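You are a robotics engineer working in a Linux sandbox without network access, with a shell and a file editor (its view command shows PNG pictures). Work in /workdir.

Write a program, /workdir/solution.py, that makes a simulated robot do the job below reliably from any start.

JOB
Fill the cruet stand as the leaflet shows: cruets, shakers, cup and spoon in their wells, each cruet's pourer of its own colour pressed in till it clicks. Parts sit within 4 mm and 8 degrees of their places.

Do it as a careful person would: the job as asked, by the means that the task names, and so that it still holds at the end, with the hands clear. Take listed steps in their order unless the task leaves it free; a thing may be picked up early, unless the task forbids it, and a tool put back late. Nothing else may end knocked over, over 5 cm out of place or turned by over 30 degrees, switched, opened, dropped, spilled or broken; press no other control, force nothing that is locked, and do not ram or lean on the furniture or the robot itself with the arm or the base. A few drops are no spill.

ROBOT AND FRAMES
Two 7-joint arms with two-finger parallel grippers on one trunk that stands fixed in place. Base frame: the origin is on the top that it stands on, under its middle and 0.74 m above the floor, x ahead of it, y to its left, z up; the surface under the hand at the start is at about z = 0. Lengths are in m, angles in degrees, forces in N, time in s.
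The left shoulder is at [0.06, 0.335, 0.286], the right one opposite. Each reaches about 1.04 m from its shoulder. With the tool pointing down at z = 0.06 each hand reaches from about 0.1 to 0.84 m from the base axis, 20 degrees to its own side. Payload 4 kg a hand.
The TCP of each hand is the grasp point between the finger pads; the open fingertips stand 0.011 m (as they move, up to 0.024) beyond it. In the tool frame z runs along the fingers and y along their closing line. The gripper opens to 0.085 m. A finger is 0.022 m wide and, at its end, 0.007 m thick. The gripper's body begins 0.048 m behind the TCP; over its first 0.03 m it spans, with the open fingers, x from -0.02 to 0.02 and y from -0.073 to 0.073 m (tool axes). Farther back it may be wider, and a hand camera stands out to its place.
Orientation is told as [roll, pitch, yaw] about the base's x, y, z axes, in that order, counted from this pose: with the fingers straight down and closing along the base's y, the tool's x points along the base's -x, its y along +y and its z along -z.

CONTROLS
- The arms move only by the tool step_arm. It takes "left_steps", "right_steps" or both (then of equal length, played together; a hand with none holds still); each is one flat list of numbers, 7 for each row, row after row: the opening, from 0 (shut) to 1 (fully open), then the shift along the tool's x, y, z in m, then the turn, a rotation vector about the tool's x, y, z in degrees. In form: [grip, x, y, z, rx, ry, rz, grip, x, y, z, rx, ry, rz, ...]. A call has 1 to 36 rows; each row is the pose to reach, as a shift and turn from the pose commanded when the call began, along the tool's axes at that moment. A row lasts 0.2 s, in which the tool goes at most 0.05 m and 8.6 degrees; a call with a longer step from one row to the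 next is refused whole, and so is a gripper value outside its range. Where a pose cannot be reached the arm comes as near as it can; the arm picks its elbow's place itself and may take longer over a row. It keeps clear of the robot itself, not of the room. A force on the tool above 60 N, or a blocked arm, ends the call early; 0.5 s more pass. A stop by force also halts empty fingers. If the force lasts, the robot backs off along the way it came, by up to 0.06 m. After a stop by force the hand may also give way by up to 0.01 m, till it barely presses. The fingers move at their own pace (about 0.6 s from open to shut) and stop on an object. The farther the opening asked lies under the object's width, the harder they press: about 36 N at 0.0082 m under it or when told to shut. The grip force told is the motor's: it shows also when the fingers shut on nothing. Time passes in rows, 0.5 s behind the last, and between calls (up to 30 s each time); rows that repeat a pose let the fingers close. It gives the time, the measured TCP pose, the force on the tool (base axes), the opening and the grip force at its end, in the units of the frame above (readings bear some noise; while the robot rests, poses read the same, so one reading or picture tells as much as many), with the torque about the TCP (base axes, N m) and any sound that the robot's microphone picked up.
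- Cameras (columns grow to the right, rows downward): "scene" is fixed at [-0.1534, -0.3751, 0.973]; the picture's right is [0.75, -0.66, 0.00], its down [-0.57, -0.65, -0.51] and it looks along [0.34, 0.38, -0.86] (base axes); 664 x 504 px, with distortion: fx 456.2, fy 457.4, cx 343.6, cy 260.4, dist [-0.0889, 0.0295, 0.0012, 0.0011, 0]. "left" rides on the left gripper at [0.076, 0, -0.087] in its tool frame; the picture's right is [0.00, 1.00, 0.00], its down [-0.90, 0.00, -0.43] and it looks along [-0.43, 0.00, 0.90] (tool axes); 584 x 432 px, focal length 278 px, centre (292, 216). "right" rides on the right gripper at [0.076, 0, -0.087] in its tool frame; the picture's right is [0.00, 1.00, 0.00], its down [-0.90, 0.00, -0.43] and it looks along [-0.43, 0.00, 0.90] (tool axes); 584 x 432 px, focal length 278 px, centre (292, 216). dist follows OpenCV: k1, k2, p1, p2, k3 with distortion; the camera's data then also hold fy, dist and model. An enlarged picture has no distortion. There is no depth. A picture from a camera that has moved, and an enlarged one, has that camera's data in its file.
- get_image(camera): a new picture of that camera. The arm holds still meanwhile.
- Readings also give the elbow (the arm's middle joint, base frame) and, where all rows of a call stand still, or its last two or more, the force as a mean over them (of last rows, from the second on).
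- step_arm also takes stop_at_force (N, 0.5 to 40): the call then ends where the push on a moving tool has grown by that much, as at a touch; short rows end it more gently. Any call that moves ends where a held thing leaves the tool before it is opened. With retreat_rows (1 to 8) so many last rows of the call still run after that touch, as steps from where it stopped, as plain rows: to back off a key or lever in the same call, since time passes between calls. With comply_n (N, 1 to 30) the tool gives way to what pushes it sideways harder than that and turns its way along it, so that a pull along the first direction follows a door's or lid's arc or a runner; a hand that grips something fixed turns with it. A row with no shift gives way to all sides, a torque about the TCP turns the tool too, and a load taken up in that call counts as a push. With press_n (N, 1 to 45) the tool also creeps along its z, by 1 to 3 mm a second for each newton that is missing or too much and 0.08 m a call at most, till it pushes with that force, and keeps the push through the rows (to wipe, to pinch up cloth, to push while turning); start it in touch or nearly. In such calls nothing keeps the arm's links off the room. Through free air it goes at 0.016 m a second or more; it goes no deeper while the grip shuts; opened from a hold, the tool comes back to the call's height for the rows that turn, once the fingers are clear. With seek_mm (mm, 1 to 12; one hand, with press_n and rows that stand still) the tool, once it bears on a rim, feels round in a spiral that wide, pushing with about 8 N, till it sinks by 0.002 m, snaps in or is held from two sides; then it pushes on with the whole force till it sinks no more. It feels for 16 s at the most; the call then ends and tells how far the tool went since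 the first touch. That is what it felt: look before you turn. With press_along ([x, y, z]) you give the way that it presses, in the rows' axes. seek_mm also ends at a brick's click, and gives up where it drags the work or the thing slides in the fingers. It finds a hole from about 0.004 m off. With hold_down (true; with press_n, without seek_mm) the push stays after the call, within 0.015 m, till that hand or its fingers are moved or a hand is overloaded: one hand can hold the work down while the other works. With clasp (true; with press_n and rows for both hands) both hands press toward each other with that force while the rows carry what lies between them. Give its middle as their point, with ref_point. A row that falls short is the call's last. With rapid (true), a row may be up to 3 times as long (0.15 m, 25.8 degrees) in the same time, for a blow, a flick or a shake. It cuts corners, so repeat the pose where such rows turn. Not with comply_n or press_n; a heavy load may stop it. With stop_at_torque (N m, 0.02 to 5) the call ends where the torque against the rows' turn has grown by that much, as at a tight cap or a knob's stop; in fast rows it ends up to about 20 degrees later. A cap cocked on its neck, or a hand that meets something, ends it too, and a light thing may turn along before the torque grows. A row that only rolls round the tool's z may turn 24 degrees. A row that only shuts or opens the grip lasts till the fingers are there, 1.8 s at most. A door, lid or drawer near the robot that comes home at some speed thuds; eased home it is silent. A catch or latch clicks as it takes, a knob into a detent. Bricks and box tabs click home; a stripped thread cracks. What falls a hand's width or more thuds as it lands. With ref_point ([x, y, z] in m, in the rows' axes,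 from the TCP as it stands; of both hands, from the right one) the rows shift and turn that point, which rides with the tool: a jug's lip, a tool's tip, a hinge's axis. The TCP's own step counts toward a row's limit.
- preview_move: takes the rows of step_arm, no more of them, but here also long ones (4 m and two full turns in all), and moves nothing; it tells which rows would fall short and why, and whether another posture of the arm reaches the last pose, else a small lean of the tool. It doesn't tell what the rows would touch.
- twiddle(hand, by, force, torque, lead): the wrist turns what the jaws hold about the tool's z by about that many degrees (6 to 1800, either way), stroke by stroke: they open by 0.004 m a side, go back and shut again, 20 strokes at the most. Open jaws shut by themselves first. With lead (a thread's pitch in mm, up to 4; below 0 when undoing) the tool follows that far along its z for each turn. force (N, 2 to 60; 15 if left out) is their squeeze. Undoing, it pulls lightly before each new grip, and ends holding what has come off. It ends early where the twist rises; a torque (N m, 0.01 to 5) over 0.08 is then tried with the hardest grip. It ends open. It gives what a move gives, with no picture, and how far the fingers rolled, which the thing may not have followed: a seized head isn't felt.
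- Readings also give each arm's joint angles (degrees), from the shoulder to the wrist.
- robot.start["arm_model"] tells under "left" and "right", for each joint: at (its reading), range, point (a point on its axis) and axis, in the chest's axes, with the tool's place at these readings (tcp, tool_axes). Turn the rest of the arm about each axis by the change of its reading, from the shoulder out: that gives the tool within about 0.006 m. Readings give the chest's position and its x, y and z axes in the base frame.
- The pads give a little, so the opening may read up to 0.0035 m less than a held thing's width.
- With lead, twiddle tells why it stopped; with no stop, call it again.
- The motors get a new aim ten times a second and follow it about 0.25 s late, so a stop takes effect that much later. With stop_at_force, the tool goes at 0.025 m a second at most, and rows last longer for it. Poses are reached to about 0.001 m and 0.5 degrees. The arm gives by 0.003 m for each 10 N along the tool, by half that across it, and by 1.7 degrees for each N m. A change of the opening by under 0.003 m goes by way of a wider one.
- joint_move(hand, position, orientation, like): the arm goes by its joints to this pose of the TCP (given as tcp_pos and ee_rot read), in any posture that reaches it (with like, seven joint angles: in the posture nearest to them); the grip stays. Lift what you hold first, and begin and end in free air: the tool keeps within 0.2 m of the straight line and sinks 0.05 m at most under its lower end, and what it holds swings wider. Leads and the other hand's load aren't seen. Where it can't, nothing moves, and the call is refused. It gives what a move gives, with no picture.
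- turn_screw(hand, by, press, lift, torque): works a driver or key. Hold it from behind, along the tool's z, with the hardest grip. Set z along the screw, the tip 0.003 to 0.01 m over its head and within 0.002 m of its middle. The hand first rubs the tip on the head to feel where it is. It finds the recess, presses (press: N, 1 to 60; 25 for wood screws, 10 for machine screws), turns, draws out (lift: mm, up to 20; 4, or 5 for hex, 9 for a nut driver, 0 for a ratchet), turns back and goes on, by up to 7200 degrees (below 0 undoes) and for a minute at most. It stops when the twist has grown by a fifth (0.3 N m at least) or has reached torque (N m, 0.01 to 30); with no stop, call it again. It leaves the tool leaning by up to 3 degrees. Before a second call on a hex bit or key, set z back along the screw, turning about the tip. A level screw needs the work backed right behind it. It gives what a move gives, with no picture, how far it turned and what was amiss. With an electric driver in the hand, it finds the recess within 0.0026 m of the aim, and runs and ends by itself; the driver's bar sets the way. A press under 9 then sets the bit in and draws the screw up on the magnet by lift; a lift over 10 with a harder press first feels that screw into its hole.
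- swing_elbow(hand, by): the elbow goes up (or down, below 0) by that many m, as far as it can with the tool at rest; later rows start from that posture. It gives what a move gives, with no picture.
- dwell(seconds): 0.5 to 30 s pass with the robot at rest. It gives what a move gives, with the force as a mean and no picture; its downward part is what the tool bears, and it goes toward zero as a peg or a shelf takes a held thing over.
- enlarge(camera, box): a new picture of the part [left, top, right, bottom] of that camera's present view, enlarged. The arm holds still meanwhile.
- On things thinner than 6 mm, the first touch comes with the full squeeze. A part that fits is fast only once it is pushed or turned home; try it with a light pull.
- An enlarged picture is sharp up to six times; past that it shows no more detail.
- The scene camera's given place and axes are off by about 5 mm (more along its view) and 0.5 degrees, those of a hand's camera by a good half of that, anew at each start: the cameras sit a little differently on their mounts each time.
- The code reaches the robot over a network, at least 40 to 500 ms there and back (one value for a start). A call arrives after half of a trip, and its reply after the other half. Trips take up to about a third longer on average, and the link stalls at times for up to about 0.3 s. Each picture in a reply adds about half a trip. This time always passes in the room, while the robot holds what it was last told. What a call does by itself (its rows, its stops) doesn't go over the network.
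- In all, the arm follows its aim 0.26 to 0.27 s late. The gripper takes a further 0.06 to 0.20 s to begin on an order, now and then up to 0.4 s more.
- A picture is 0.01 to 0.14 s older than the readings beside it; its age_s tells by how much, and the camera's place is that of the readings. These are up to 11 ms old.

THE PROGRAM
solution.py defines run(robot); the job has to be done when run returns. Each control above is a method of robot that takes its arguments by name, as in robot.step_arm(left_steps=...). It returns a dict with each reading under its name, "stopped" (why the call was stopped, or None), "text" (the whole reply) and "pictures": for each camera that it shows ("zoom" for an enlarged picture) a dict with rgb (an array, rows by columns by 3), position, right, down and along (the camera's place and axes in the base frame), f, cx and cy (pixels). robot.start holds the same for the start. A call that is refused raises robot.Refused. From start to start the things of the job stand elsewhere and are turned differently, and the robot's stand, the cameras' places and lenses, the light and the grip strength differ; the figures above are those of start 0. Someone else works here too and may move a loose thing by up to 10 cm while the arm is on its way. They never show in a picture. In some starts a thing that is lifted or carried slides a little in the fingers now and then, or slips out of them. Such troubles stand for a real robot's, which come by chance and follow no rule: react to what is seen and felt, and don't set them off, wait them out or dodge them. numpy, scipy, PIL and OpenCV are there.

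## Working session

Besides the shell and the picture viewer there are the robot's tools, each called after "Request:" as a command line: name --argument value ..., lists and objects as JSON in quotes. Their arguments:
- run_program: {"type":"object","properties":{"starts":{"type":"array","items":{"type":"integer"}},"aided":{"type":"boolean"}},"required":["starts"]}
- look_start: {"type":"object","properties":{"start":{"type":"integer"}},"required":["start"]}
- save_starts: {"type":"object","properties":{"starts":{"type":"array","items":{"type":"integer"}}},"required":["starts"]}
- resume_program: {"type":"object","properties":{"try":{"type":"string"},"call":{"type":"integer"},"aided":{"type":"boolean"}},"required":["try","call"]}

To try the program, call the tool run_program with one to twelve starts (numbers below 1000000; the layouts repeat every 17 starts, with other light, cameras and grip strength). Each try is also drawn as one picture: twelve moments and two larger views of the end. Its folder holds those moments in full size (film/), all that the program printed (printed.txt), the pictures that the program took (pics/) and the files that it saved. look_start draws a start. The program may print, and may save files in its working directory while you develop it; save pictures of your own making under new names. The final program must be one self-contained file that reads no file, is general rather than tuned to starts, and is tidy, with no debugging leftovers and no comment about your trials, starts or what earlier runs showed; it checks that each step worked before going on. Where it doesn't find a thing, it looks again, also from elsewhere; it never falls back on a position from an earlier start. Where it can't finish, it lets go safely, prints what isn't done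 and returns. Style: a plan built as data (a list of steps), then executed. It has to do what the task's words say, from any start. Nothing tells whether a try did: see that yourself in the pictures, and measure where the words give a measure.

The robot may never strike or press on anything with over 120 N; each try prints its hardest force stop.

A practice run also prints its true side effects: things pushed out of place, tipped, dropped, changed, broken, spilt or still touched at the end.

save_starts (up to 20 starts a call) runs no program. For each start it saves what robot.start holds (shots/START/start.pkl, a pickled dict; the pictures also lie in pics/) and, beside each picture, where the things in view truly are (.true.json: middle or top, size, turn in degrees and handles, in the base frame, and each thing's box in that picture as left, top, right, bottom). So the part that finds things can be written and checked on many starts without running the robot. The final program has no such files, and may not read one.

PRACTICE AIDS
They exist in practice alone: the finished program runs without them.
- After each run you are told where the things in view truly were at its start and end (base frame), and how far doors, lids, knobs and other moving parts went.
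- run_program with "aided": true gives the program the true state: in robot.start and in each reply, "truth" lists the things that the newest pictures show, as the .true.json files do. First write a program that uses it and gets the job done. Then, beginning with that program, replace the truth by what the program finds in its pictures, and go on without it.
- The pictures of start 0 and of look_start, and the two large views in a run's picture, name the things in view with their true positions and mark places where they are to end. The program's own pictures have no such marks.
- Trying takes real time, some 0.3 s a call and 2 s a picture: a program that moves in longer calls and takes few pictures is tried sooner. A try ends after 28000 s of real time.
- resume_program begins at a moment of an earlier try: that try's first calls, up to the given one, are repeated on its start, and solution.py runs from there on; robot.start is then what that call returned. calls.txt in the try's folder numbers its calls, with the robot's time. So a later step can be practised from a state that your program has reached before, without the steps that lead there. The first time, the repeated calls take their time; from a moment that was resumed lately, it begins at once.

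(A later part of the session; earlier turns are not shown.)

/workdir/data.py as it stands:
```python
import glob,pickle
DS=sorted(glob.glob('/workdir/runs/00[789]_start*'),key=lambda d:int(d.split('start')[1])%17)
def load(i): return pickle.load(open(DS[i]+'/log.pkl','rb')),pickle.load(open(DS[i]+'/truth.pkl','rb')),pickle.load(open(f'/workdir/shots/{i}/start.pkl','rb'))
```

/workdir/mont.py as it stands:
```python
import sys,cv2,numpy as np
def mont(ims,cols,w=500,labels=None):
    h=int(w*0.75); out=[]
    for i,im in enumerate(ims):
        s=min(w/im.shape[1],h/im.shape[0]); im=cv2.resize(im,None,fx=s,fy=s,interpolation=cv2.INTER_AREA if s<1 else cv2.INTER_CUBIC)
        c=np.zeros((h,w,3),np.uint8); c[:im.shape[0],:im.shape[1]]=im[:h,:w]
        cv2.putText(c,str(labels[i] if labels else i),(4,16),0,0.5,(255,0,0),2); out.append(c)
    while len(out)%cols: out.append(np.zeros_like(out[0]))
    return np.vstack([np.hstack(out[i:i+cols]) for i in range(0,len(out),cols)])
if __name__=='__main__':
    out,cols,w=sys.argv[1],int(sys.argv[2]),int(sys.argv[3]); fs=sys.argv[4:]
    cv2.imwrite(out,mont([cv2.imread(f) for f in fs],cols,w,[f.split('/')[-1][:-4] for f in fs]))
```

```bash
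cd /workdir && cat dev/p7_plan.py
```

```text
# ---------------------------------------------------------------- choosing grasps and viewpoints

# Where a shape may be held, in mm and degrees: the height on its axis, its width there, how far the
# fingertips go past that point, the slants of the tool from the axis, and a cost.
HOLDS = {
    CRUET: [(112, 26.2, 9, (0,), 0), (112, 26.2, 9, (15,), 1.5), (113, 26.2, 7, (30, 45), 2),
            (62, 44, 11, (45, 60, 75, 90, 105, 125), 1.5)],
    POURER: [(22, 26.8, 6.5, (0,), 0), (22, 26.8, 6.5, (15,), 0.3), (22, 26.8, 5, (30,), 0.6), (22.5, 26.8, 3.5, (45,), 1),
             (27, 26.8, 6, (60, 75), 0.8), (26, 26.8, 6, (90,), 0.8), (26, 26.8, 3, (60, 90), 2.5),
             (46, 7.6, 5, (0, 30, 60, 90), 7), (20, 26.8, 4, (120, 150), 1)],
    SHAKER: [(54, 35, 12, (0, 15), 0), (50, 35, 8, (30, 60, 75, 90), 0.2), (50, 35, 6, (45,), 0.3),
             (25, 35, 6, (90, 110), 1.5), (20, 35, 7, (135,), 1)],
    CUP: [(52, 57.6, 14, (0, 15), 0), (51, 57.6, 11, (30, 45, 60, 75, 90), 0.3), (18, 50, 10, (110, 135), 1)],
    SPOON: [(69, 14, 1, (45,), 0), (70, 14, 2.5, (52,), 0), (71, 14, 4, (60,), 0), (74, 14, 6.5, (75, 90), 0),
            (69, 14, 6, (45, 60), -1), (65, 14, 6, (37,), -1), (74, 14, 3, (110, 130), 0), (45, 14, 4, (75, 90), 1),
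            (74, 14, 2.5, (90,), 2), (110.5, 45, 8, (45, 60, 90), 9), (110.5, 45, 3.5, (60, 90), 10)],
}
OVERTURNED_SPOON_HOLDS = [(32, 14, -1.5, (90,), 0), (45, 14, -1.5, (90,), 1), (110.5, 45, -1.5, (90,), 6)]
FINGER_ROOM, RELEASE_ROOM = 12 * MM, 9 * MM
BACK_OFF, LIFT = 50 * MM, 50 * MM
EASY = 10
ROLLS = frame(0 * EX, turn(EZ, np.arange(0, 360, 15)))
MEETINGS = flat(0.36, 0, np.arange(0, 360, 30), 0.25)
Pick = collections.namedtuple("Pick", "cost arm grasp posture rest", defaults=[None])
Place = collections.namedtuple("Place", "cost goal posture")


def grasps(shape):
    """Tool poses in a part's frame; a round part's may be rolled about its axis."""
    sides = [(0, HOLDS[shape])] if shape is not SPOON else [(-90, HOLDS[shape]), (90, OVERTURNED_SPOON_HOLDS)]
    for roll, holds in sides:
        for height, width, bite, slants, cost in holds:
            for slant, flip in itertools.product(slants, (0, 180)):
                tool = frame(EZ * height * MM, turn(EZ, roll) @ turn(EY, slant) @ DOWN @ turn(EZ, flip))
                yield Grasp(tool @ frame(EZ * (bite * MM - fingertip(width * MM))), width * MM, cost)


def backed(tool, distance=BACK_OFF):
    return tool @ frame(-EZ * distance)


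def rolled(shape, pose):
    """The poses in which a part looks the same, but for a label."""
    return pose[None] if shape is SPOON else pose @ ROLLS


class Planner:
    """Chooses how a part is taken and put, by the room that hand and arm have."""

    def __init__(self, room, arms, failures=()):
        self.room, self.arms, self.failures = room, arms, failures

    def hand_costs(self, tools, sweeps):
        """The cost of each tool pose, by its slant and by the tightest of some (poses, spheres, things)."""
        costs = (angle(tools[:, :3, 2], -EZ) / 50) ** 2
        gaps = np.where(costs < 3.4, 1.0, -1.0)
        for poses, spheres, things in sweeps:
            if (alive := gaps > 0).any():
                gaps[alive] = np.minimum(gaps[alive], self.room.hand_gaps(poses[alive], spheres, things))
        return np.where(gaps > 0, costs + (np.maximum(7 - gaps / MM, 0) / 3) ** 2 + 2 * np.maximum(2 - gaps / MM, 0), np.inf)

    def pick_costs(self, part, grasp):
        """The grasp at every roll that the part allows, and what each costs."""
        up = part.pose[2, :3]
        rolls = rolled(part.shape, flat(0, 0, 0 if part.shape is SPOON else np.degrees(np.arctan2(up[1], up[0]))))
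        tools, others = part.pose @ rolls @ grasp.tool, self.room.without(part.name)
        shut, spread = hand_beads(grasp.width), hand_beads(grasp.width + FINGER_ROOM)
        costs = self.hand_costs(tools, [(tools, shut, others)] + [(backed(tools, d), spread, others) for d in (0, 0.025, BACK_OFF)]
                                + [(shifted(tools, EZ * rise), shut, others) for rise in (LIFT / 2, LIFT)])
        if part.shape is CRUET:
            costs += (norm(tools[:, :2, 3] - part.centre[:2]) / (25 * MM)) ** 2
        for failed in self.failures:
            costs += 4 * ((norm(tools[:, :3, 3] - failed[:3, 3]) < 10 * MM) & (angle(tools[:, :3, 2], failed[:3, 2]) < 12)
                          & (np.abs(tools[:, :3, 1] @ failed[:3, 1]) > 0.9))
        return rolls @ grasp.tool, costs

    def place_costs(self, part, grasp, goal, mates):
        """The goal at every roll that the part allows, and what it costs to put the part there in this grasp."""
        goals = rolled(part.shape, goal)
        tools = goals @ grasp.tool
        others = self.room.without(part.name, *(set(mates) - {"stand"}))
        strangers = self.room.without(part.name, *mates)
        column = np.vstack([part.at(goal).skin + EZ * rise for rise in (3 * MM, LIFT / 2, LIFT)])
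        if clearance(column, strangers).min() < 2 * MM:
            return goals, np.full(len(goals), np.inf)
        shut, spread = hand_beads(grasp.width), hand_beads(grasp.width + RELEASE_ROOM)
        return goals, self.hand_costs(tools, [(backed(tools, d), spread, others) for d in (0, 0.025, BACK_OFF)]
                                      + [(shifted(tools, EZ * rise), shut, others) for rise in (0, LIFT / 2, LIFT)])

    @staticmethod
    def cheapest(costs, solve, count=4):
        """Of the first few workable choices by these costs, the cheapest in all: (cost, index, posture)."""
        solved = ((costs[i] + found[0], i, found[1]) for i in np.argsort(costs)[:np.isfinite(costs).sum()] if (found := solve(i)))
        return min(itertools.islice(solved, count), key=lambda entry: entry[0], default=None)

    def pick(self, arm, part, grasp, tools, costs):
        others = self.room.without(part.name)

        def solve(i):
            tool = part.pose @ tools[i]
            return arm.posture_for([backed(tool), tool, shifted(tool, EZ * LIFT)], others)

        best = self.cheapest(costs, solve)
        return best and Pick(best[0], arm, grasp._replace(tool=tools[best[1]]), best[2])

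    def place(self, arm, part, grasp, goals, costs, near=None, partner_body=None):
        others = self.room.without(part.name)

        def solve(i):
            tool = goals[i] @ grasp.tool
            return arm.posture_for([shifted(tool, EZ * LIFT), tool, backed(tool)], others, near, partner_body)

        best = self.cheapest(costs, solve)
        return best and Place(best[0], goals[best[1]], best[2])

    def transfer(self, part, goal, mates, picks):
        """The best pick after which the part can be put at the goal, or None; picks remembers work done."""
        choices = []
        for number, grasp in enumerate(grasps(part.shape)):
            if number not in picks:
                picks[number] = self.pick_costs(part, grasp)
            if np.isfinite(picks[number][1]).any():
                places = self.place_costs(part, grasp, goal, mates)
                choices.append((grasp.cost + picks[number][1].min() + places[1].min(), number, grasp, places))
        best = None
        for (least, number, grasp, places), arm in itertools.product(sorted(choices), self.arms):
            if least + 2 > (best.cost if best else 1e9):
                break
            if (number, arm) not in picks:
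                picks[number, arm] = self.pick(arm, part, grasp, *picks[number])
            if (pick := picks[number, arm]) and (place := self.place(arm, part, grasp, *places, pick.posture)):
                if not best or grasp.cost + pick.cost + place.cost < best.cost:
                    best = pick._replace(cost=grasp.cost + pick.cost + place.cost)
        return best

    def first_pick(self, part):
        """The best pick of a part, whatever is to be done with it, or None."""
        picks = [pick._replace(cost=pick.cost + grasp.cost) for grasp in grasps(part.shape) for arm in self.arms
                 if (pick := self.pick(arm, part, grasp, *self.pick_costs(part, grasp)))]
        return min(picks, key=lambda pick: pick.cost, default=None)

    def meeting(self, giver, goal, mates):
        """Where the giver holds out its load, and the pick by which the other hand takes it for the goal; or None."""
        load, taker, things, choices = giver.load, giver.partner, self.room.without(), []
        holding = placed(inverse(load.pose), hand_capsules(giver.width))
        for grasp in grasps(load.shape):
            spheres = hand_beads(grasp.width + FINGER_ROOM)
            points = carry(np.array([backed(grasp.tool, d) for d in (0, 0.025, BACK_OFF)]), spheres[:, :3])
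            if (capsule_gaps(points, holding) - spheres[:, 3]).min() < 8 * MM:
                continue
            place = self.place(taker, load, grasp, *self.place_costs(load, grasp, goal, mates), partner_body=giver.parked_body)
            for pose in MEETINGS if place else ():
                offer, tool = pose @ inverse(load.pose), pose @ grasp.tool
                if (given := giver.posture_for([offer, backed(offer, 0.1)], things)) and (taken := taker.posture_for(
                        [backed(tool, 0.1), tool], things, place.posture, giver.kinematics.capsules(given[1]))):
                    cost = grasp.cost + place.cost + given[0] + taken[0]
                    choices.append((cost, (offer, given[1]), Pick(cost, taker, grasp, taken[1])))
        return min(choices, key=lambda choice: choice[0])[1:] if choices else None

    def way(self, part, goal, mates, later=None):
        """The best pick towards the goal, with the rest that the part needs in between if any, or None.

        With a later planner, the part is only set aside for now, to where that one can take it from.
        """
        picks, ways = {}, []
        if not later and (pick := self.transfer(part, goal, mates, picks)):
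            if pick.cost < EASY:
                return pick
            ways.append(pick)
        for rest in self.rests(part):
            if first := self.transfer(part, rest, [], picks):
                second = (later or self).transfer(part.at(rest), goal, mates, {})
                ways.append(first._replace(cost=first.cost + (second.cost if second else 40) - 2, rest=rest))
                if len(ways) > 20 or second and second.cost < EASY - 3 + len(ways) / 2:
                    break
        return min(ways, key=lambda way: way.cost, default=None)

    def rests(self, part, count=5):
        """Poses in which the part may be set down at a free spot, the upright ones first."""
        others = self.room.without(part.name)
        obstacles = [thing for thing in others if thing.shape not in (BOARD, DRYING_BOARD)]
        spots = grid(np.arange(0.14, 0.56, 0.02), np.arange(-0.36, 0.5, 0.02), [0])
        foot = ring(8) * (70 * MM if part.shape is SPOON else 30 * MM)
        floors = ground(spots[:, None] + np.vstack([foot, foot / 2]), others)
        spots[:, 2] = floors[:, 0]
        headroom = self.room.gaps(spots + EZ * 0.09, others) + clearance(spots + EZ * 0.09, obstacles)
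        costs = norm((spots[:, :2] - [0.38, np.clip(part.centre[1], -0.25, 0.25)]) * [1.5, 1]) - 4 * headroom
        crowded = clearance(spots[:, None] + EZ * 25 * MM + foot, obstacles).min(1) < 20 * MM
        costs[(np.ptp(floors, axis=1) > 0) | (floors[:, 0] > 15 * MM) | crowded] = np.inf
        chosen = []
        while len(chosen) < count and np.isfinite(costs).any():
            chosen.append(spots[costs.argmin()])
            costs[norm(spots - chosen[-1]) < 0.11] = np.inf
        if part.shape is SPOON:
            groups = [leaning((82.2,), 30), leaning((90,), 90, 180)]
        else:
            groups = [np.eye(3)[None], leaning((84.5 if part.shape is CUP else 90,), 45)]
        for spins, spot in itertools.product(groups, chosen):
            for spin in spins:
                guess = part.at(frame(spot, spin) @ frame(-part.shape.centre))
                yield shifted(guess.pose, EZ * (spot[2] - guess.skin[:, 2].min()))


ATTITUDES = np.vstack([(turn(EZ, side) @ turn(EY, lean) @ turn(EZ, -side)) @ turn(EZ, np.arange(0, 360, 30)) @ DOWN
                       for lean, side in [(0, 0)] + list(itertools.product((14, 28, 42, 56), range(0, 360, 30)))] * 2)
SIGHT = unit([-0.24, 0, 1])


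def towards(direction):
    """A wish for viewpoint: to look from this direction."""
    return lambda tools, sights: (angle(sights, -direction) / 12) ** 2


def viewpoint(arm, target, points, distance, earlier, slope, wish=None):
    """A tool pose and posture from which the camera shows the points well, unlike the earlier views, or None."""
    sights, farther = ATTITUDES @ SIGHT, np.repeat([0, 1], len(ATTITUDES) // 2)
    eyes = target - (distance * (1 + 0.3 * farther))[:, None] * sights
    tools = frame(eyes - ATTITUDES @ arm.lens.mount[:3, 3], ATTITUDES)
    things, partner = arm.room.without(), arm.partner
    hiders = [thing for thing in things if thing.distance(target[None])[0] > 3 * MM]
    bodies = np.vstack([arm.room.fixtures] + [partner.body(hand=hand_capsules(partner.width))] * (partner.load is not None))
    probes = points[:, None] + (eyes[:, None] - points)[:, :, None] * np.geomspace(0.04, 0.7, 12)[:, None]
    hidden = ((clearance(probes, hiders, MM) < 0) | (capsule_gaps(probes, bodies) < 0)).any(2).mean(1)
    costs = (norm(tools[:, :3, 3] - arm.tool[:3, 3]) / 0.25 + 8 * hidden + ((angle(sights, -EZ) - slope) / 15) ** 2
             + angle(ATTITUDES[:, :, 0], arm.tool[:3, 0]) / 70 + angle(ATTITUDES[:, :, 2], -EZ) / 40 + 1.5 * farther)
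    for view in earlier:
        costs += (np.maximum(42 - angle(sights, target - view.pose[:3, 3]), 0) / 10) ** 2
    costs += wish(tools, sights) if wish else 0
    spheres = arm.spheres()

    def solve(i):
        return arm.room.hand_gaps(tools[i], spheres, things) > 22 * MM and arm.posture_for([tools[i]], things)

    best = Planner.cheapest(costs, solve)
    return best and (tools[best[1]], best[2])
```

```bash
cd /workdir && sed -n 1,290p dev/p8_job.py
```

```text
# ---------------------------------------------------------------- the job

POURERS = {tone + " pourer": cruet for cruet, tone in CRUETS.items()}
SHAKERS = ["salt shaker", "pepper shaker"]
ORDER = [*CRUETS, *POURERS, *SHAKERS, "cup", "spoon"]
PLAN = [
    ("survey", ORDER),
    ("make_room", ORDER),
    ("seat", CRUETS),
    ("face_labels", CRUETS),
    ("seat", POURERS),
    ("seat", SHAKERS),
    ("seat", ["cup"]),
    ("seat", ["spoon"]),
    ("inspect", ORDER),
]

# Tool places as x, y, z and forward lean.
PARKS = {"left": (0.40, 0.40, 0.56, 25), "right": (0.40, -0.32, 0.56, 25)}
OVERVIEWS = {"left": [(0.48, 0.45, 0.43, 0), (0.33, 0.5, 0.42, 15), (0.33, 0.15, 0.42, 15), (0.48, 0.08, 0.43, 0)],
             "right": [(0.48, -0.32, 0.43, 0), (0.33, -0.34, 0.42, 15), (0.33, -0.12, 0.42, 15), (0.48, -0.05, 0.43, 0)]}
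PLUG, WELL_DEPTH, LABEL_SLACK = 14 * MM, (STAND_TOP - WELL_FLOOR) * MM, 4
TAPS = 1.4 * MM * np.array([(0, 0), (0, 1), (0, -1), (0, 2), (0, -2), (1, 0), (-1, 0), (1, 1), (-1, 1), (1, -1), (-1, -1)])
TRIES = 7


def overhead(x, y, z, lean, yaw=180):
    return frame((x, y, z), turn(EY, -lean) @ turn(EZ, yaw) @ DOWN)


def overturned(part):
    return part.shape is SPOON and part.pose[2, 1] > 0.5


def median_colour(views, points):
    return np.median(np.vstack([colour(sample(view.rgb, view.project(points)))[view.sees(points)] for view in views]), 0)


class Job:
    """The steps of the plan, and what they know of the table."""

    def __init__(self, robot):
        self.room, readings = Room(), dict(robot.start)
        self.things = self.room.things
        self.arms = [Arm(robot, hand, readings, self.room) for hand in HANDS]
        for arm, partner in zip(self.arms, self.arms[::-1]):
            arm.partner, arm.parked_body = partner, np.repeat(arm.body()[:1], 2, 0)
        for arm in self.arms:
            tool = overhead(*PARKS[arm.hand])
            arm.parking = tool, arm.posture_for([tool], [])[1]
            arm.parked_body = arm.body(arm.parking[1])
        self.furniture, parts = all_things()
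        self.parts = {part.name: part for part in parts}
        self.planner = Planner(self.room, self.arms, [])
        self.seated, self.label_errors, self.doubts, self.rounds = set(), {}, [], 0

    # ---- where things belong

    def seat_of(self, name, things=None):
        """The pose that a part is to end in, and the things that it goes into."""
        things = things or self.things
        if name in POURERS:
            return things[POURERS[name]].pose @ frame(EZ * (CRUET.height - PLUG)), [POURERS[name]]
        x, y = np.array(WELLS.get(name, SLOT)[:2]) * MM
        return things["stand"].pose @ flat(x, y, 0, WELL_FLOOR * MM), ["stand"]

    def loose(self, *excepted):
        return [thing for thing in self.room.without(*self.seated, *excepted) if thing.name in self.parts]

    def later(self, name):
        """A planner for the table as it will be when this part's turn comes, and the part's seat."""
        room = copy.copy(self.room)
        room.things = dict(self.things)
        for earlier in ORDER[:ORDER.index(name)]:
            room.things[earlier] = self.parts[earlier].at(self.seat_of(earlier, room.things)[0])
        return Planner(room, self.arms, self.planner.failures), self.seat_of(name, room.things)

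    # ---- looking

    def overview(self):
        """Pictures of the whole table by both hands; each round takes them from other places."""
        ahead, lower, yaw = [(0, 0, 180), (-0.04, 0.07, 140), (0.03, 0.05, 220)][self.rounds % 3]
        self.rounds += 1
        views = []
        for arm in sorted(self.arms, key=lambda arm: arm.parked):
            for x, y, z, lean in OVERVIEWS[arm.hand]:
                tool = overhead(x + ahead, y, z - lower, lean, yaw)
                if found := arm.posture_for([tool], self.room.without()):
                    arm.travel(tool, found[1])
                    views.append(arm.picture())
        return views

    def view_from(self, arms, thing, distance, earlier=(), slope=28, wish=None):
        """Bring the first of these arms that can to a good place for looking at a thing."""
        points = 0.8 * thing.skin[::len(thing.skin) // 14 + 1] + 0.2 * thing.centre
        points[:, 2] = np.maximum(points[:, 2], ground(points, self.room.without()) + 6 * MM)
        for arm in arms * 2:
            with contextlib.suppress(NoWay):
                if spot := viewpoint(arm, thing.centre, points, distance, earlier, slope, wish):
                    arm.travel(*spot)
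                    return arm
        raise NoWay(f"no place to look at the {thing.name} from")

    def nearest_arms(self, thing):
        """The arms with an empty hand, the handier one for this thing first."""
        return sorted((arm for arm in self.arms if arm.load is None),
                      key=lambda arm: abs(norm((thing.centre - arm.kinematics.shoulder)[:2]) - 0.35) + 0.2 * arm.parked)

    def calibrate(self, views):
        """Learn from the stand how each camera sits on its hand and how it shows colours."""
        for arm in sorted(self.arms, key=lambda arm: arm.parked):
            for yaw, distance in ((180, 0.44), (90, 0.32), (-90, 0.35)):
                self.view_from([arm], self.things["stand"], distance,
                               wish=lambda tools, _: angle(tools[:, :3, 0], turn(EZ, yaw) @ -EX) / 8)
                views.append(arm.picture())
        self.things["stand"] = calibrated(find_furniture(self.things["stand"], views, [])[1], views)
        for view in views:
            view.mask()
        wood = carry(self.things["stand"].pose, grid(np.linspace(-130, 130, 40), [-70, -12, -8, 72], [STAND_TOP + 0.5]) * MM)
        for arm in self.arms:
            arm.lens.balance(median_colour([view for view in views if view.lens is arm.lens], wood))

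    def search(self, names, views):
        """Find these parts anywhere on the table."""
        for name in names:
            self.things.pop(name, None)
        found = find_parts([self.parts[name] for name in names], views, self.room.without(), self.room.around(0 * EX, 1.0))
        self.things.update((part.name, part) for part in found)

    def check_stand(self, views):
        """Bring the stand and what is in it up to date; where it does not show, it is sought anew."""
        old, others = self.things["stand"], self.room.without("stand")
        stand = fit(old, views, leeway(3, 0, 0, 1), NEAR_SEARCH, others)
        if support(stand, views, others) < CLEAR:
            views = []
            for _ in range(2):
                views.append(self.view_from(self.nearest_arms(old), old, 0.4, views).picture())
            stand = fit(old, views, leeway(8, 0, 0, 3), WIDE_SEARCH, others)
            worth, found = find_furniture(old, views, self.room.without("stand", *self.seated))
            if worth > max(1.3 * support(stand, views, others), 0.2) and apart(old.pose, found.pose)[1] < 90:
                stand = found
        change = stand.pose @ inverse(old.pose)
        self.things.update((name, self.things[name].at(change @ self.things[name].pose)) for name in ("stand", *self.seated))

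    def sitting(self, name, views):
        """The part in its seat if the pictures show it there, else None."""
        goal, others = self.seat_of(name)[0], self.room.without(name)
        roll = frame(0 * EX, turn(EX, -2)) if name == "spoon" else flat(0, 0, heading(self.things[name].pose) - heading(goal))
        ideal = self.parts[name].at(goal @ roll)
        part = fit(ideal, views, leeway(1.5, 2, 2, 4 * (name == "spoon")), NEAR_SEARCH[1:], others)
        distance, turning = apart(*(frame(thing.centre, thing.pose[:3, :3]) for thing in (ideal, part)))
        if distance < (5 if name == "spoon" else 3.5) * MM and turning < 7 and support(part, views, others) > FAINT:
            return part
        return None

    def refresh(self, views, near):
        """Bring the loose neighbours of a part up to date."""
        for thing in self.loose(near.name):
            others = self.room.without(thing.name)
            good = [view for view in views if view.sees(thing.skin).mean() > 0.8]
            if norm(thing.centre - near.centre) < 0.2 and len(good) > 1:
                worth, found = settle(thing, good, others)
                if worth < CLEAR:
                    worth, found = by_worth([(worth, found), find_part(thing, views, others, self.room.around(thing.centre, 0.14))])
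                if worth > CLEAR:
                    self.things[thing.name] = found

    def find_label(self, cruet, views, others):
        """The cruet turned as its label tells; where that is not plain, it is looked at from the label's side."""
        for _ in range(2):
            cruet, plainness = labelled(cruet, views, others)
            if plainness > 0.35 or cruet.pose[2, 1] > 0.5:
                return cruet
            arm = self.view_from(self.nearest_arms(cruet), cruet, 0.26, views, 48, towards(0.9 * EZ - cruet.pose[:3, 1]))
            views = views + [arm.picture(cruet.skin)]
        return labelled(cruet, views, others)[0]

    def look_closely(self, part):
        """Pictures that show the part plainly, which is then known where it is; or none."""
        others, views = self.room.without(part.name), []
        for needed in (None, CLEAR, 0.24, 0.18):
            arm = self.view_from(self.nearest_arms(part), part, 0.26, views)
            views = views[-4:] + [arm.picture(), arm.picture(part.skin, 1.8)]
            if needed is None:
                continue
            if norm(part.pose[:3, 3] - self.seat_of(part.name)[0][:3, 3]) < 0.02 and (found := self.sitting(part.name, views)):
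                self.things[part.name] = found
                return views
            worth, found = polish(part, views, others)
            if worth < CLEAR + 0.08:
                worth, found = by_worth([(worth, found), find_part(part, views, others, self.room.around(part.centre, 0.16))])
            if worth > FAINT:
                shift, part = norm(found.centre - part.centre), found
                self.things[part.name] = part
                if worth > needed and shift < 0.02:
                    if part.shape is CRUET:
                        self.things[part.name] = self.find_label(part, views, others)
                    self.refresh(views[::2], part)
                    return views
        return []

    def look(self, name):
        """Pictures of a part from close by; where it is not found, the whole table is searched."""
        for attempt in range(3):
            if attempt or name not in self.things:
                self.search([name], self.overview())
            if name in self.things and (views := self.look_closely(self.things[name])):
                return views
        raise Mishap(f"the {name} is not to be found")

    # ---- handling

    def measure_load(self, arm):
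        """Find how the load sits in the fingers by the other hand's camera; its wide picture, if it could take one."""
        held, tool = arm.held, arm.tool
        views = [arm.picture(held.skin, 1.5)]
        try:
            watcher = self.view_from([arm.partner], held, 0.3, (), 58,
                                     lambda _, sights: (np.maximum(0.8 - np.abs(sights @ tool[:3, 1]), 0) / 0.15) ** 2)
        except NoWay:
            return []
        pads = carry(tool, EZ[None] * (fingertip(arm.width) - 5 * MM))[0]
        worth, held = in_fingers(held, tool, pads, [watcher.picture(held.skin, 1.7)], self.room.without())
        if worth > FAINT:
            arm.load = held.at(inverse(tool) @ held.pose)
        return [watcher.picture()]

    def close_on(self, arm, part, grasp, dig=0):
        """Reach for a part from close by, a little deeper if there is room for that, and shut the fingers."""
        tool = part.pose @ grasp.tool
        arm.arrive(backed(tool, BACK_OFF - 10 * MM))
        if not arm.move(backed(tool, dig / 2), pace=4 * MM, stop_at_force=5)["stopped"] and dig:
            arm.move(backed(tool, -dig), pace=0.6 * MM, stop_at_force=2.5)
        missed = local(tool, arm.tool[:3, 3])
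        if reached := missed[2] > -3 * MM and norm(missed[:2]) < 3 * MM:
            arm.set_opening(0)
        if not reached or abs(arm.width - grasp.width) > 4.5 * MM:
            self.planner.failures.append(tool)
            arm.set_opening(grasp.width + FINGER_ROOM)
            arm.move(backed(arm.tool), pace=0.01)
            raise Mishap(f"the fingers missed the {part.name}")
        arm.load, arm.sounds = part.at(frame(-missed * [1, 0, 1]) @ inverse(grasp.tool)), []

    def grip(self, part, pick, views):
        """Go to a part, make sure that it is still there, and grip it."""
        arm, grasp, others = pick.arm, pick.grasp, self.room.without(part.name)
        arm.set_opening(grasp.width + FINGER_ROOM)
        arm.travel(backed(part.pose @ grasp.tool), pick.posture)
        view = arm.picture(part.skin, 1.5)
        found = fit(part, views + [view], leeway(1, 1, 1, 1), FINE_SEARCH, others)
        if (support(found, [view], others) < 0.4 * support(found, views, others)
                and not any(norm(part.centre - doubt) < 3 * MM for doubt in self.doubts)):
            self.doubts.append(part.centre)
            raise Mishap(f"the {part.name} may have been moved")
        self.close_on(arm, found, grasp, 4.5 * MM * (part.shape is SPOON))
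        del self.things[part.name]
        self.seated.discard(part.name)

    def take(self, part, pick, views):
        self.grip(part, pick, views)
        pick.arm.rise(LIFT)

    def hand_over(self, giver):
        """Pass the load to the other hand, which takes it from its other side."""
        if not (meeting := self.planner.meeting(giver, *self.seat_of(giver.load.name))):
            raise Mishap(f"no way to hand the {giver.load.name} over")
        offer, pick = meeting
        giver.travel(*offer)
        self.measure_load(giver)
        pick.arm.set_opening(pick.grasp.width + FINGER_ROOM)
        pick.arm.travel(backed(giver.held.pose @ pick.grasp.tool, 0.1), pick.posture)
        self.close_on(pick.arm, giver.held, pick.grasp)
        giver.load = None
        giver.set_opening(giver.width + RELEASE_ROOM)
        giver.move(backed(giver.tool, 0.1))
        giver.park()
        return pick.arm

    def choose_place(self, arm, rest, to_seat):
        """Where to put the load as it is now held: a place, and the things that it goes into there."""
        part, grasp = arm.load, arm.grasp
        if to_seat:
            goal, mates = self.seat_of(part.name)
            goals, costs = self.planner.place_costs(part, grasp, goal, mates)
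            if part.shape is CRUET:
                twist = np.abs(wrap(heading(goals) - heading(goal)))
                costs = costs + 4 * (twist > 1) + twist / 20
            if (place := self.planner.place(arm, part, grasp, goals, costs)) and (rest is None or place.cost < EASY):
```

```bash
cd /workdir && sed -n 290,530p dev/p8_job.py; cat dv.py
```

```text
            if (place := self.planner.place(arm, part, grasp, goals, costs)) and (rest is None or place.cost < EASY):
                return place, mates
        for pose in itertools.chain([] if rest is None else [rest], self.planner.rests(arm.held)):
            if place := self.planner.place(arm, part, grasp, *self.planner.place_costs(part, grasp, pose, [])):
                return place, []
        raise Mishap(f"no room to put the {part.name}")

    def lower(self, arm, goal, depth):
        """Lower the load to a goal that lies so deep in its seat; whether it has come to rest there."""
        tool = goal @ inverse(arm.load.pose)
        plug, down = arm.load.name in POURERS and depth > 0, (tool[:3, :3].T @ -EZ).tolist()

        def touches(height, pace, force):
            return bool(arm.rise(tool[2, 3] + height - arm.tool[2, 3], pace, force)["stopped"])

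        def deep():
            return arm.tool[2, 3] - tool[2, 3] < max(depth - 5 * MM, 8 * MM)

        arm.arrive(shifted(tool, EZ * (depth + 8 * MM)))
        if not depth:
            return touches(-25 * MM, 1.5 * MM, 4)
        if arm.load.shape is SPOON:
            for aside in TAPS:
                arm.arrive(shifted(tool, EZ * (depth + 3 * MM) + goal[:3, :2] @ aside))
                if not touches(depth - 7 * MM, 0.6 * MM, 2.5):
                    home = touches(-8 * MM, 1.2 * MM, 3) and deep()
                    arm.move(shifted(arm.tool, goal[:3, 1] * 2 * MM), 0.25 * MM, stop_at_force=1.5)
                    return home
                arm.rise(3 * MM)
            return False
        if not touches(-8 * MM, 2 * MM, 12 if plug else 5):
            return False
        if not deep() and "snap" not in arm.sounds:
            arm.rows(np.zeros((3, 6)), press_n=8, seek_mm=5, press_along=down)
            if not touches(-8 * MM, 2 * MM, 8):
                return False
        if plug and deep() and "snap" not in arm.sounds:
            arm.rows(np.zeros((8, 6)), press_n=22, press_along=down)
        return deep() or "snap" in arm.sounds

    def let_go(self, arm):
        part, arm.load = arm.held, None
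        self.things[part.name] = part
        arm.set_opening(arm.width + RELEASE_ROOM)
        arm.move(backed(arm.tool), pace=8 * MM)

    def put(self, arm, rest, to_seat=True):
        """Put the load in its seat or, where that cannot be done as it is held, down; whether it is in its seat."""
        name, misses = arm.load.name, 0
        for _ in range(6):
            place, mates = self.choose_place(arm, rest, to_seat and misses < 2)
            hover, goal = shifted(place.goal @ inverse(arm.load.pose), EZ * LIFT), place.goal
            try:
                arm.travel(hover, place.posture)
            except NoWay:
                continue
            views = self.measure_load(arm)
            if mates:
                roll = inverse(self.seat_of(name)[0]) @ goal
                self.check_stand(views)
                goal = self.seat_of(name)[0] @ roll
            distance, turning = apart(hover, shifted(goal @ inverse(arm.load.pose), EZ * LIFT))
            if distance > 25 * MM or turning > 10 or np.isinf(self.planner.place_costs(arm.load, arm.grasp, goal, mates)[1][0]):
                continue
            if self.lower(arm, goal, 0 if not mates else PLUG if name in POURERS else WELL_DEPTH):
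                self.let_go(arm)
                return bool(mates)
            arm.rise(hover[2, 3] - arm.tool[2, 3])
            misses += 1
        raise Mishap(f"the {name} could not be put down")

    def free_hands(self):
        """After a mishap: set down what is held, and lift the hands clear. A hand opens only after a touch."""
        for arm in self.arms:
            for _ in range(3):
                with contextlib.suppress(Mishap):
                    if arm.load is not None:
                        self.put(arm, None, to_seat=False)
            with contextlib.suppress(Mishap):
                if arm.load is not None and arm.rise(-arm.held.low[2] - 10 * MM, 8 * MM, 4)["stopped"]:
                    self.let_go(arm)
                if arm.tool[2, 3] < 0.2:
                    arm.rise(40 * MM)

    def set_aside(self, name):
        """Move a part to a free spot from which it can be taken in its turn; whether there was a way."""
        views = self.look(name)
        planner, seat = self.later(name)
        if way := self.planner.way(self.things[name], *seat, planner):
            self.take(self.things[name], way, views)
            self.put(way.arm, way.rest, to_seat=False)
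        return bool(way)

    def clear_round(self, name):
        """Set aside the nearest loose thing by a part or by its seat."""
        points = np.vstack([self.things[name].skin, self.parts[name].at(self.seat_of(name)[0]).skin])
        near = sorted((thing.distance(points).min(), thing.name) for thing in self.loose(name))
        if not any(self.set_aside(neighbour) for distance, neighbour in near if distance < 0.1):
            raise Mishap(f"no way to take the {name}")

    def press_home(self, pourer, views):
        """Press a pourer that stands in its cruet from straight above."""
        if not (pick := self.planner.first_pick(pourer)):
            raise Mishap(f"no way to press the {pourer.name}")
        self.grip(pourer, pick, views)
        pick.arm.rows(np.zeros((12, 6)), press_n=35, press_along=(pick.arm.tool[:3, :3].T @ -EZ).tolist())
        self.let_go(pick.arm)
        return pick.arm

    def bring(self, name, may_wait):
        """One go at seating a part; False if it had better wait for the others of its step."""
        views, (goal, mates) = self.look(name), self.seat_of(name)
        part = self.things[name]
        if name in POURERS and norm(local(goal, part.pose[:3, 3])) < PLUG - 3 * MM and angle(part.pose[:3, 2], EZ) < 12:
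            arm = self.press_home(part, views)
        else:
            way = self.planner.first_pick(part) if overturned(part) else self.planner.way(part, goal, mates)
            if may_wait and (way is None or way.cost > EASY):
                return False
            if way is None:
                self.clear_round(name)
                return True
            self.take(part, way, views)
            arm = self.hand_over(way.arm) if overturned(part) else way.arm
            if not self.put(arm, way.rest) or name in POURERS and "snap" not in arm.sounds:
                return True
        skin = self.things[name].skin
        if not (part := self.sitting(name, [each.picture(skin) for each in self.arms if not each.parked])):
            raise Mishap(f"the {name} does not show in its seat")
        self.things[name] = part
        self.seated.add(name)
        return True

    # ---- the steps

    def survey(self, names):
        for arm in self.arms:
            arm.move(shifted(arm.tool, EZ * max(0.4 - arm.tool[2, 3], 0)), pace=0.03)
        views = self.overview()
        table = grid(np.linspace(0.1, 0.5, 30), np.linspace(-0.4, 0.45, 50), [0])
        for arm in self.arms:
            own = [view for view in views if view.lens is arm.lens]
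            arm.lens.balance(median_colour(own, table) - np.mean(TONES["table"][:2], 0), doubt=2)
        for thing in self.furniture:
            self.things[thing.name] = find_furniture(thing, views, self.room.without())[1]
        self.room.bounds[:, 1] = table_ends(views)
        self.room.bounds[1, 0], self.room.unseen_height = self.things["leaflet"].high[0], 0.19
        self.calibrate(views)
        for thing in self.furniture[1:]:
            self.things[thing.name] = find_furniture(thing, views, self.room.without(thing.name))[1]
        self.search(names, views)
        for _ in range(2):
            if missing := [name for name in names if name not in self.things]:
                self.search(missing, self.overview())
        self.room.unseen_height = 0

    def make_room(self, names):
        """Set aside what lies on the stand, or so near it that it could not be taken once the stand fills."""
        for name in names:
            if name in self.things and self.things["stand"].distance(self.things[name].skin).min() < 0.08:
                planner, seat = self.later(name)
                way = planner.way(self.things[name], *seat)
                if way is None or way.cost > 2 * EASY:
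                    self.attempt(self.set_aside, name)

    def seat(self, names):
        queue = collections.deque((name, 0) for name in names if name not in POURERS or POURERS[name] in self.seated)
        while queue:
            name, tries = queue.popleft()
            if name not in self.seated and tries < TRIES:
                waits = self.attempt(self.bring, name, tries == 0 and len(queue) > 0) is False
                (queue.append if waits else queue.appendleft)((name, tries + 1))

    def face_labels(self, names):
        """Read the labels from the stand's front, and put anew each cruet whose label is turned away."""
        for _ in range(4):
            self.attempt(self.read_labels, [name for name in names if name in self.seated])
            askew = [name for name, error in self.label_errors.items() if abs(error) > LABEL_SLACK]
            if not askew:
                return
            self.seated -= set(askew)
            self.seat(askew)

    def stand_views(self, sides):
        """Pictures of the stand and what is in it, from these directions of its own frame."""
        stand, views = self.things["stand"], []
        contents = np.vstack([stand.skin] + [self.things[name].skin for name in self.seated])
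        for side in sides:
            way = stand.pose[:3, :3] @ unit(side)
            arm = self.view_from(self.nearest_arms(stand), stand.at(shifted(stand.pose, EZ * 0.05)), 0.3, views,
                                 angle(way, EZ), towards(way))
            views += [arm.picture(), arm.picture(contents, 1.05)]
        self.check_stand(views)
        return views

    def read_labels(self, names):
        views = self.stand_views([(-0.6, -1, 1), (0.6, -1, 1)])
        for name in names:
            cruet = labelled(self.sitting(name, views) or self.things[name], views, self.room.without(name))[0]
            self.things[name] = cruet
            self.label_errors[name] = wrap(heading(cruet.pose) - heading(self.things["stand"].pose))

    def inspect(self, names):
        """Look the filled stand over, and seat again what does not show in its seat."""
        for _ in range(2):
            views = self.attempt(self.stand_views, [(-0.5, -1, 2), (0.5, -1, 2), (0, 1, 2)])
            if views:
                self.seated -= {name for name in self.seated if not self.sitting(name, views)}
            if views and self.seated == set(names):
                return
            self.seat([name for name in names if name not in self.seated])

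    def attempt(self, action, *arguments):
        try:
            return action(*arguments)
        except Mishap as mishap:
            print(mishap)
            self.free_hands()
            return None

    def finish(self):
        """Leave the hands empty and clear, and tell what is not done."""
        self.free_hands()
        for arm in self.arms:
            self.attempt(arm.park)
        undone = [f"the {name} is not in its place" for name in ORDER if name not in self.seated]
        undone += [f"the label of the {name} is turned away" for name, error in self.label_errors.items() if abs(error) > 8]
        print("Not done: " + "; ".join(undone) + "." if undone else "The cruet stand is filled.")


def run(robot):
    job = Job(robot)
    try:
        for step, names in PLAN:
            getattr(job, step)(names)
    except Mishap as mishap:
        print(mishap)
    job.finish()
"""dev helpers"""
import sys,glob,pickle,time
for f in sorted(glob.glob('/workdir/dev/p[0-9]_*.py')): exec(compile(open(f).read(),f,'exec'))
from data import load
from mont import mont
np.set_printoptions(precision=2,suppress=True,linewidth=160)
NAMES={'cup':'steel mixing cup','spoon':'steel tablespoon','stand':'cruet stand'}
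def mkviews(L,S):
    K={h:Kinematics(S,h) for h in HANDS}; lens={}; V=[]
    for P in L:
        h=P['hand']; tool=frame(*P['tcp'])
        if h not in lens: lens[h]=Lens(P,tool)
        o=other(h)
        body=np.vstack([TRUNK,placed(tool,np.vstack([finger_capsules(P['width']),PALM])),K[h].capsules(P['q'][h])[:3],K[o].capsules(P['q'][o]),placed(K[o].forward(P['q'][o])[2],np.vstack([finger_capsules(0.085),PALM,CAMERA_BODY]))])
        v=View(P,lens[h],tool,body); v.tag=P['tag']; v.hand=h; v.raw=P['rgb']; V.append(v)
    return V,lens
def draw(v,things,z=2,mask=False,crop=None,others=()):
    im=cv2.resize(np.ascontiguousarray(v.raw[...,::-1]),None,fx=z,fy=z,interpolation=cv2.INTER_CUBIC)
    if mask:
        m=cv2.resize(v.open,None,fx=z,fy=z,interpolation=cv2.INTER_NEAREST)==0; im[m]=im[m]*0.7+np.array([70,20,0])
    for t in things:
        if t.pose is None: continue
        for p in v.outline(t,[o for o in others if o.name!=t.name and o.pose is not None])[1]: cv2.circle(im,tuple(np.round(((p+0.5)*z-0.5)*16).astype(int)),18,(255,0,0) if 'stand' not in t.name else (255,255,0),-1,cv2.LINE_AA,4)
    if crop is not None:
        c=(v.project(crop.centre[None])[0]+0.5)*z; r=crop.shape.reach*1.15*v.f/local(v.pose,crop.centre)[2]*z
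        im=cv2.getRectSubPix(im,(int(r*2.66),int(r*2)),(float(c[0]),float(c[1])))
    return im
def getviews(i):
    L,T,S=load(i); V,lens=mkviews(L,S); sp,c=pickle.load(open('/workdir/tmp/calib.pkl','rb'))[i]
    for h in lens: lens[h].mount,lens[h].stretch=c[h]
    for v in V: v.mask()
    st=all_things()[0][0].at(sp); P=carry(sp,grid(np.linspace(-130,130,40),[-70,-12,-8,72],[38.5])*MM)
    for h in lens: lens[h].balance(np.median(np.vstack([colour(sample(v.rgb,v.project(P))[v.sees(P)]) for v in V if v.hand==h and v.tag in('survey','stand')]),0))
    return V,T,st,S
def truthpose(t,length,sign=1):
    yaw,tilt=t['yaw'],t['tilt']
    R=turn(EZ,yaw)@turn(EX,tilt*sign) if tilt else turn(EZ,yaw)
    return frame(np.array(t['centre'])-R[:,2]*length/2,R)
PARTS={'oil cruet':(CRUET,'green'),'balsamic cruet':(CRUET,'purple'),'lemon cruet':(CRUET,'yellow'),'syrup cruet':(CRUET,'orange'),
 'green pourer':(POURER,'green'),'purple pourer':(POURER,'purple'),'yellow pourer':(POURER,'yellow'),'orange pourer':(POURER,'orange'),
 'salt shaker':(SHAKER,'white'),'pepper shaker':(SHAKER,'black'),'cup':(CUP,'steel'),'spoon':(SPOON,'steel')}
def edgescore(t,views,others=()):
    s=[]
    for v in views:
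        pl,px,n,den=v.outline(t,others)
        if len(pl): m,c=v.edge_near(px,n,np.full(len(px),2.0)); s.append(c*np.exp(-(m/1.0)**2))
    return np.concatenate(s).mean() if s else 0
def scene(i):
    V,T,st,S=getviews(i); furn,parts=all_things()
    F=[st]+[f.at(flat(*T[f.name]['centre'][:2],T[f.name]['yaw'])) for f in furn[1:]]
    return V,T,F,parts,S
POSES=pickle.load(open('/workdir/tmp/poses.pkl','rb'))
def perr(part,pose,tp):
    a,b=part.at(pose),part.at(tp)
    return norm(a.centre-b.centre)*1e3, angle(pose[:3,2],tp[:3,2]), (angle(pose[:3,1],tp[:3,1]) if part.shape is SPOON else 0)
class Fake:
    class Refused(Exception): pass
    def __init__(s,S): s.start=S
def world(i):
    L,T,S=load(i); furn,parts=all_things(); sp=pickle.load(open('/workdir/tmp/calib.pkl','rb'))[i][0]
    room=Room(); room.unseen_height=0
    for t in [furn[0].at(sp)]+[f.at(flat(*T[f.name]['centre'][:2],T[f.name]['yaw'])) for f in furn[1:]]+[p.at(POSES[i][p.name]) for p in parts]: room.things[t.name]=t
    wall=[-.554,-.704,-.452,-.602,-.554,-.554,-.554,-.656,-.755,-.605,-.554,-.653,-.653,-.656,-.503,-.455,-.653][i]
    room.bounds=np.array([[0,wall],[room.things['leaflet'].skin[:,0].max(),wall+1.21]])
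    R=dict(S); arms=[Arm(Fake(S),h,R,room) for h in HANDS]; arms[0].partner,arms[1].partner=arms[1],arms[0]
    for a in arms: a.parked_body=a.body()
    for a,p in zip(arms,((0.40,0.40,0.56),(0.40,-0.32,0.56))):
        tool=frame(p,turn(EY,-25)@turn(EZ,180)@DOWN); a.parking=tool,a.posture_for([tool],[])[1]; a.parked_body=a.body(a.parking[1]); setq(a,a.parking[1])
    return room,arms,parts
def setq(a,q):
    t=a.kinematics.forward(q)[2]; a.readings[a.hand+'_joint angles']=q; a.readings[a.hand+'_tcp_pos']=t[:3,3]; a.readings[a.hand+'_ee_rot']=Rotation.from_matrix(t[:3,:3]@DOWN).as_euler('xyz',degrees=True)
```

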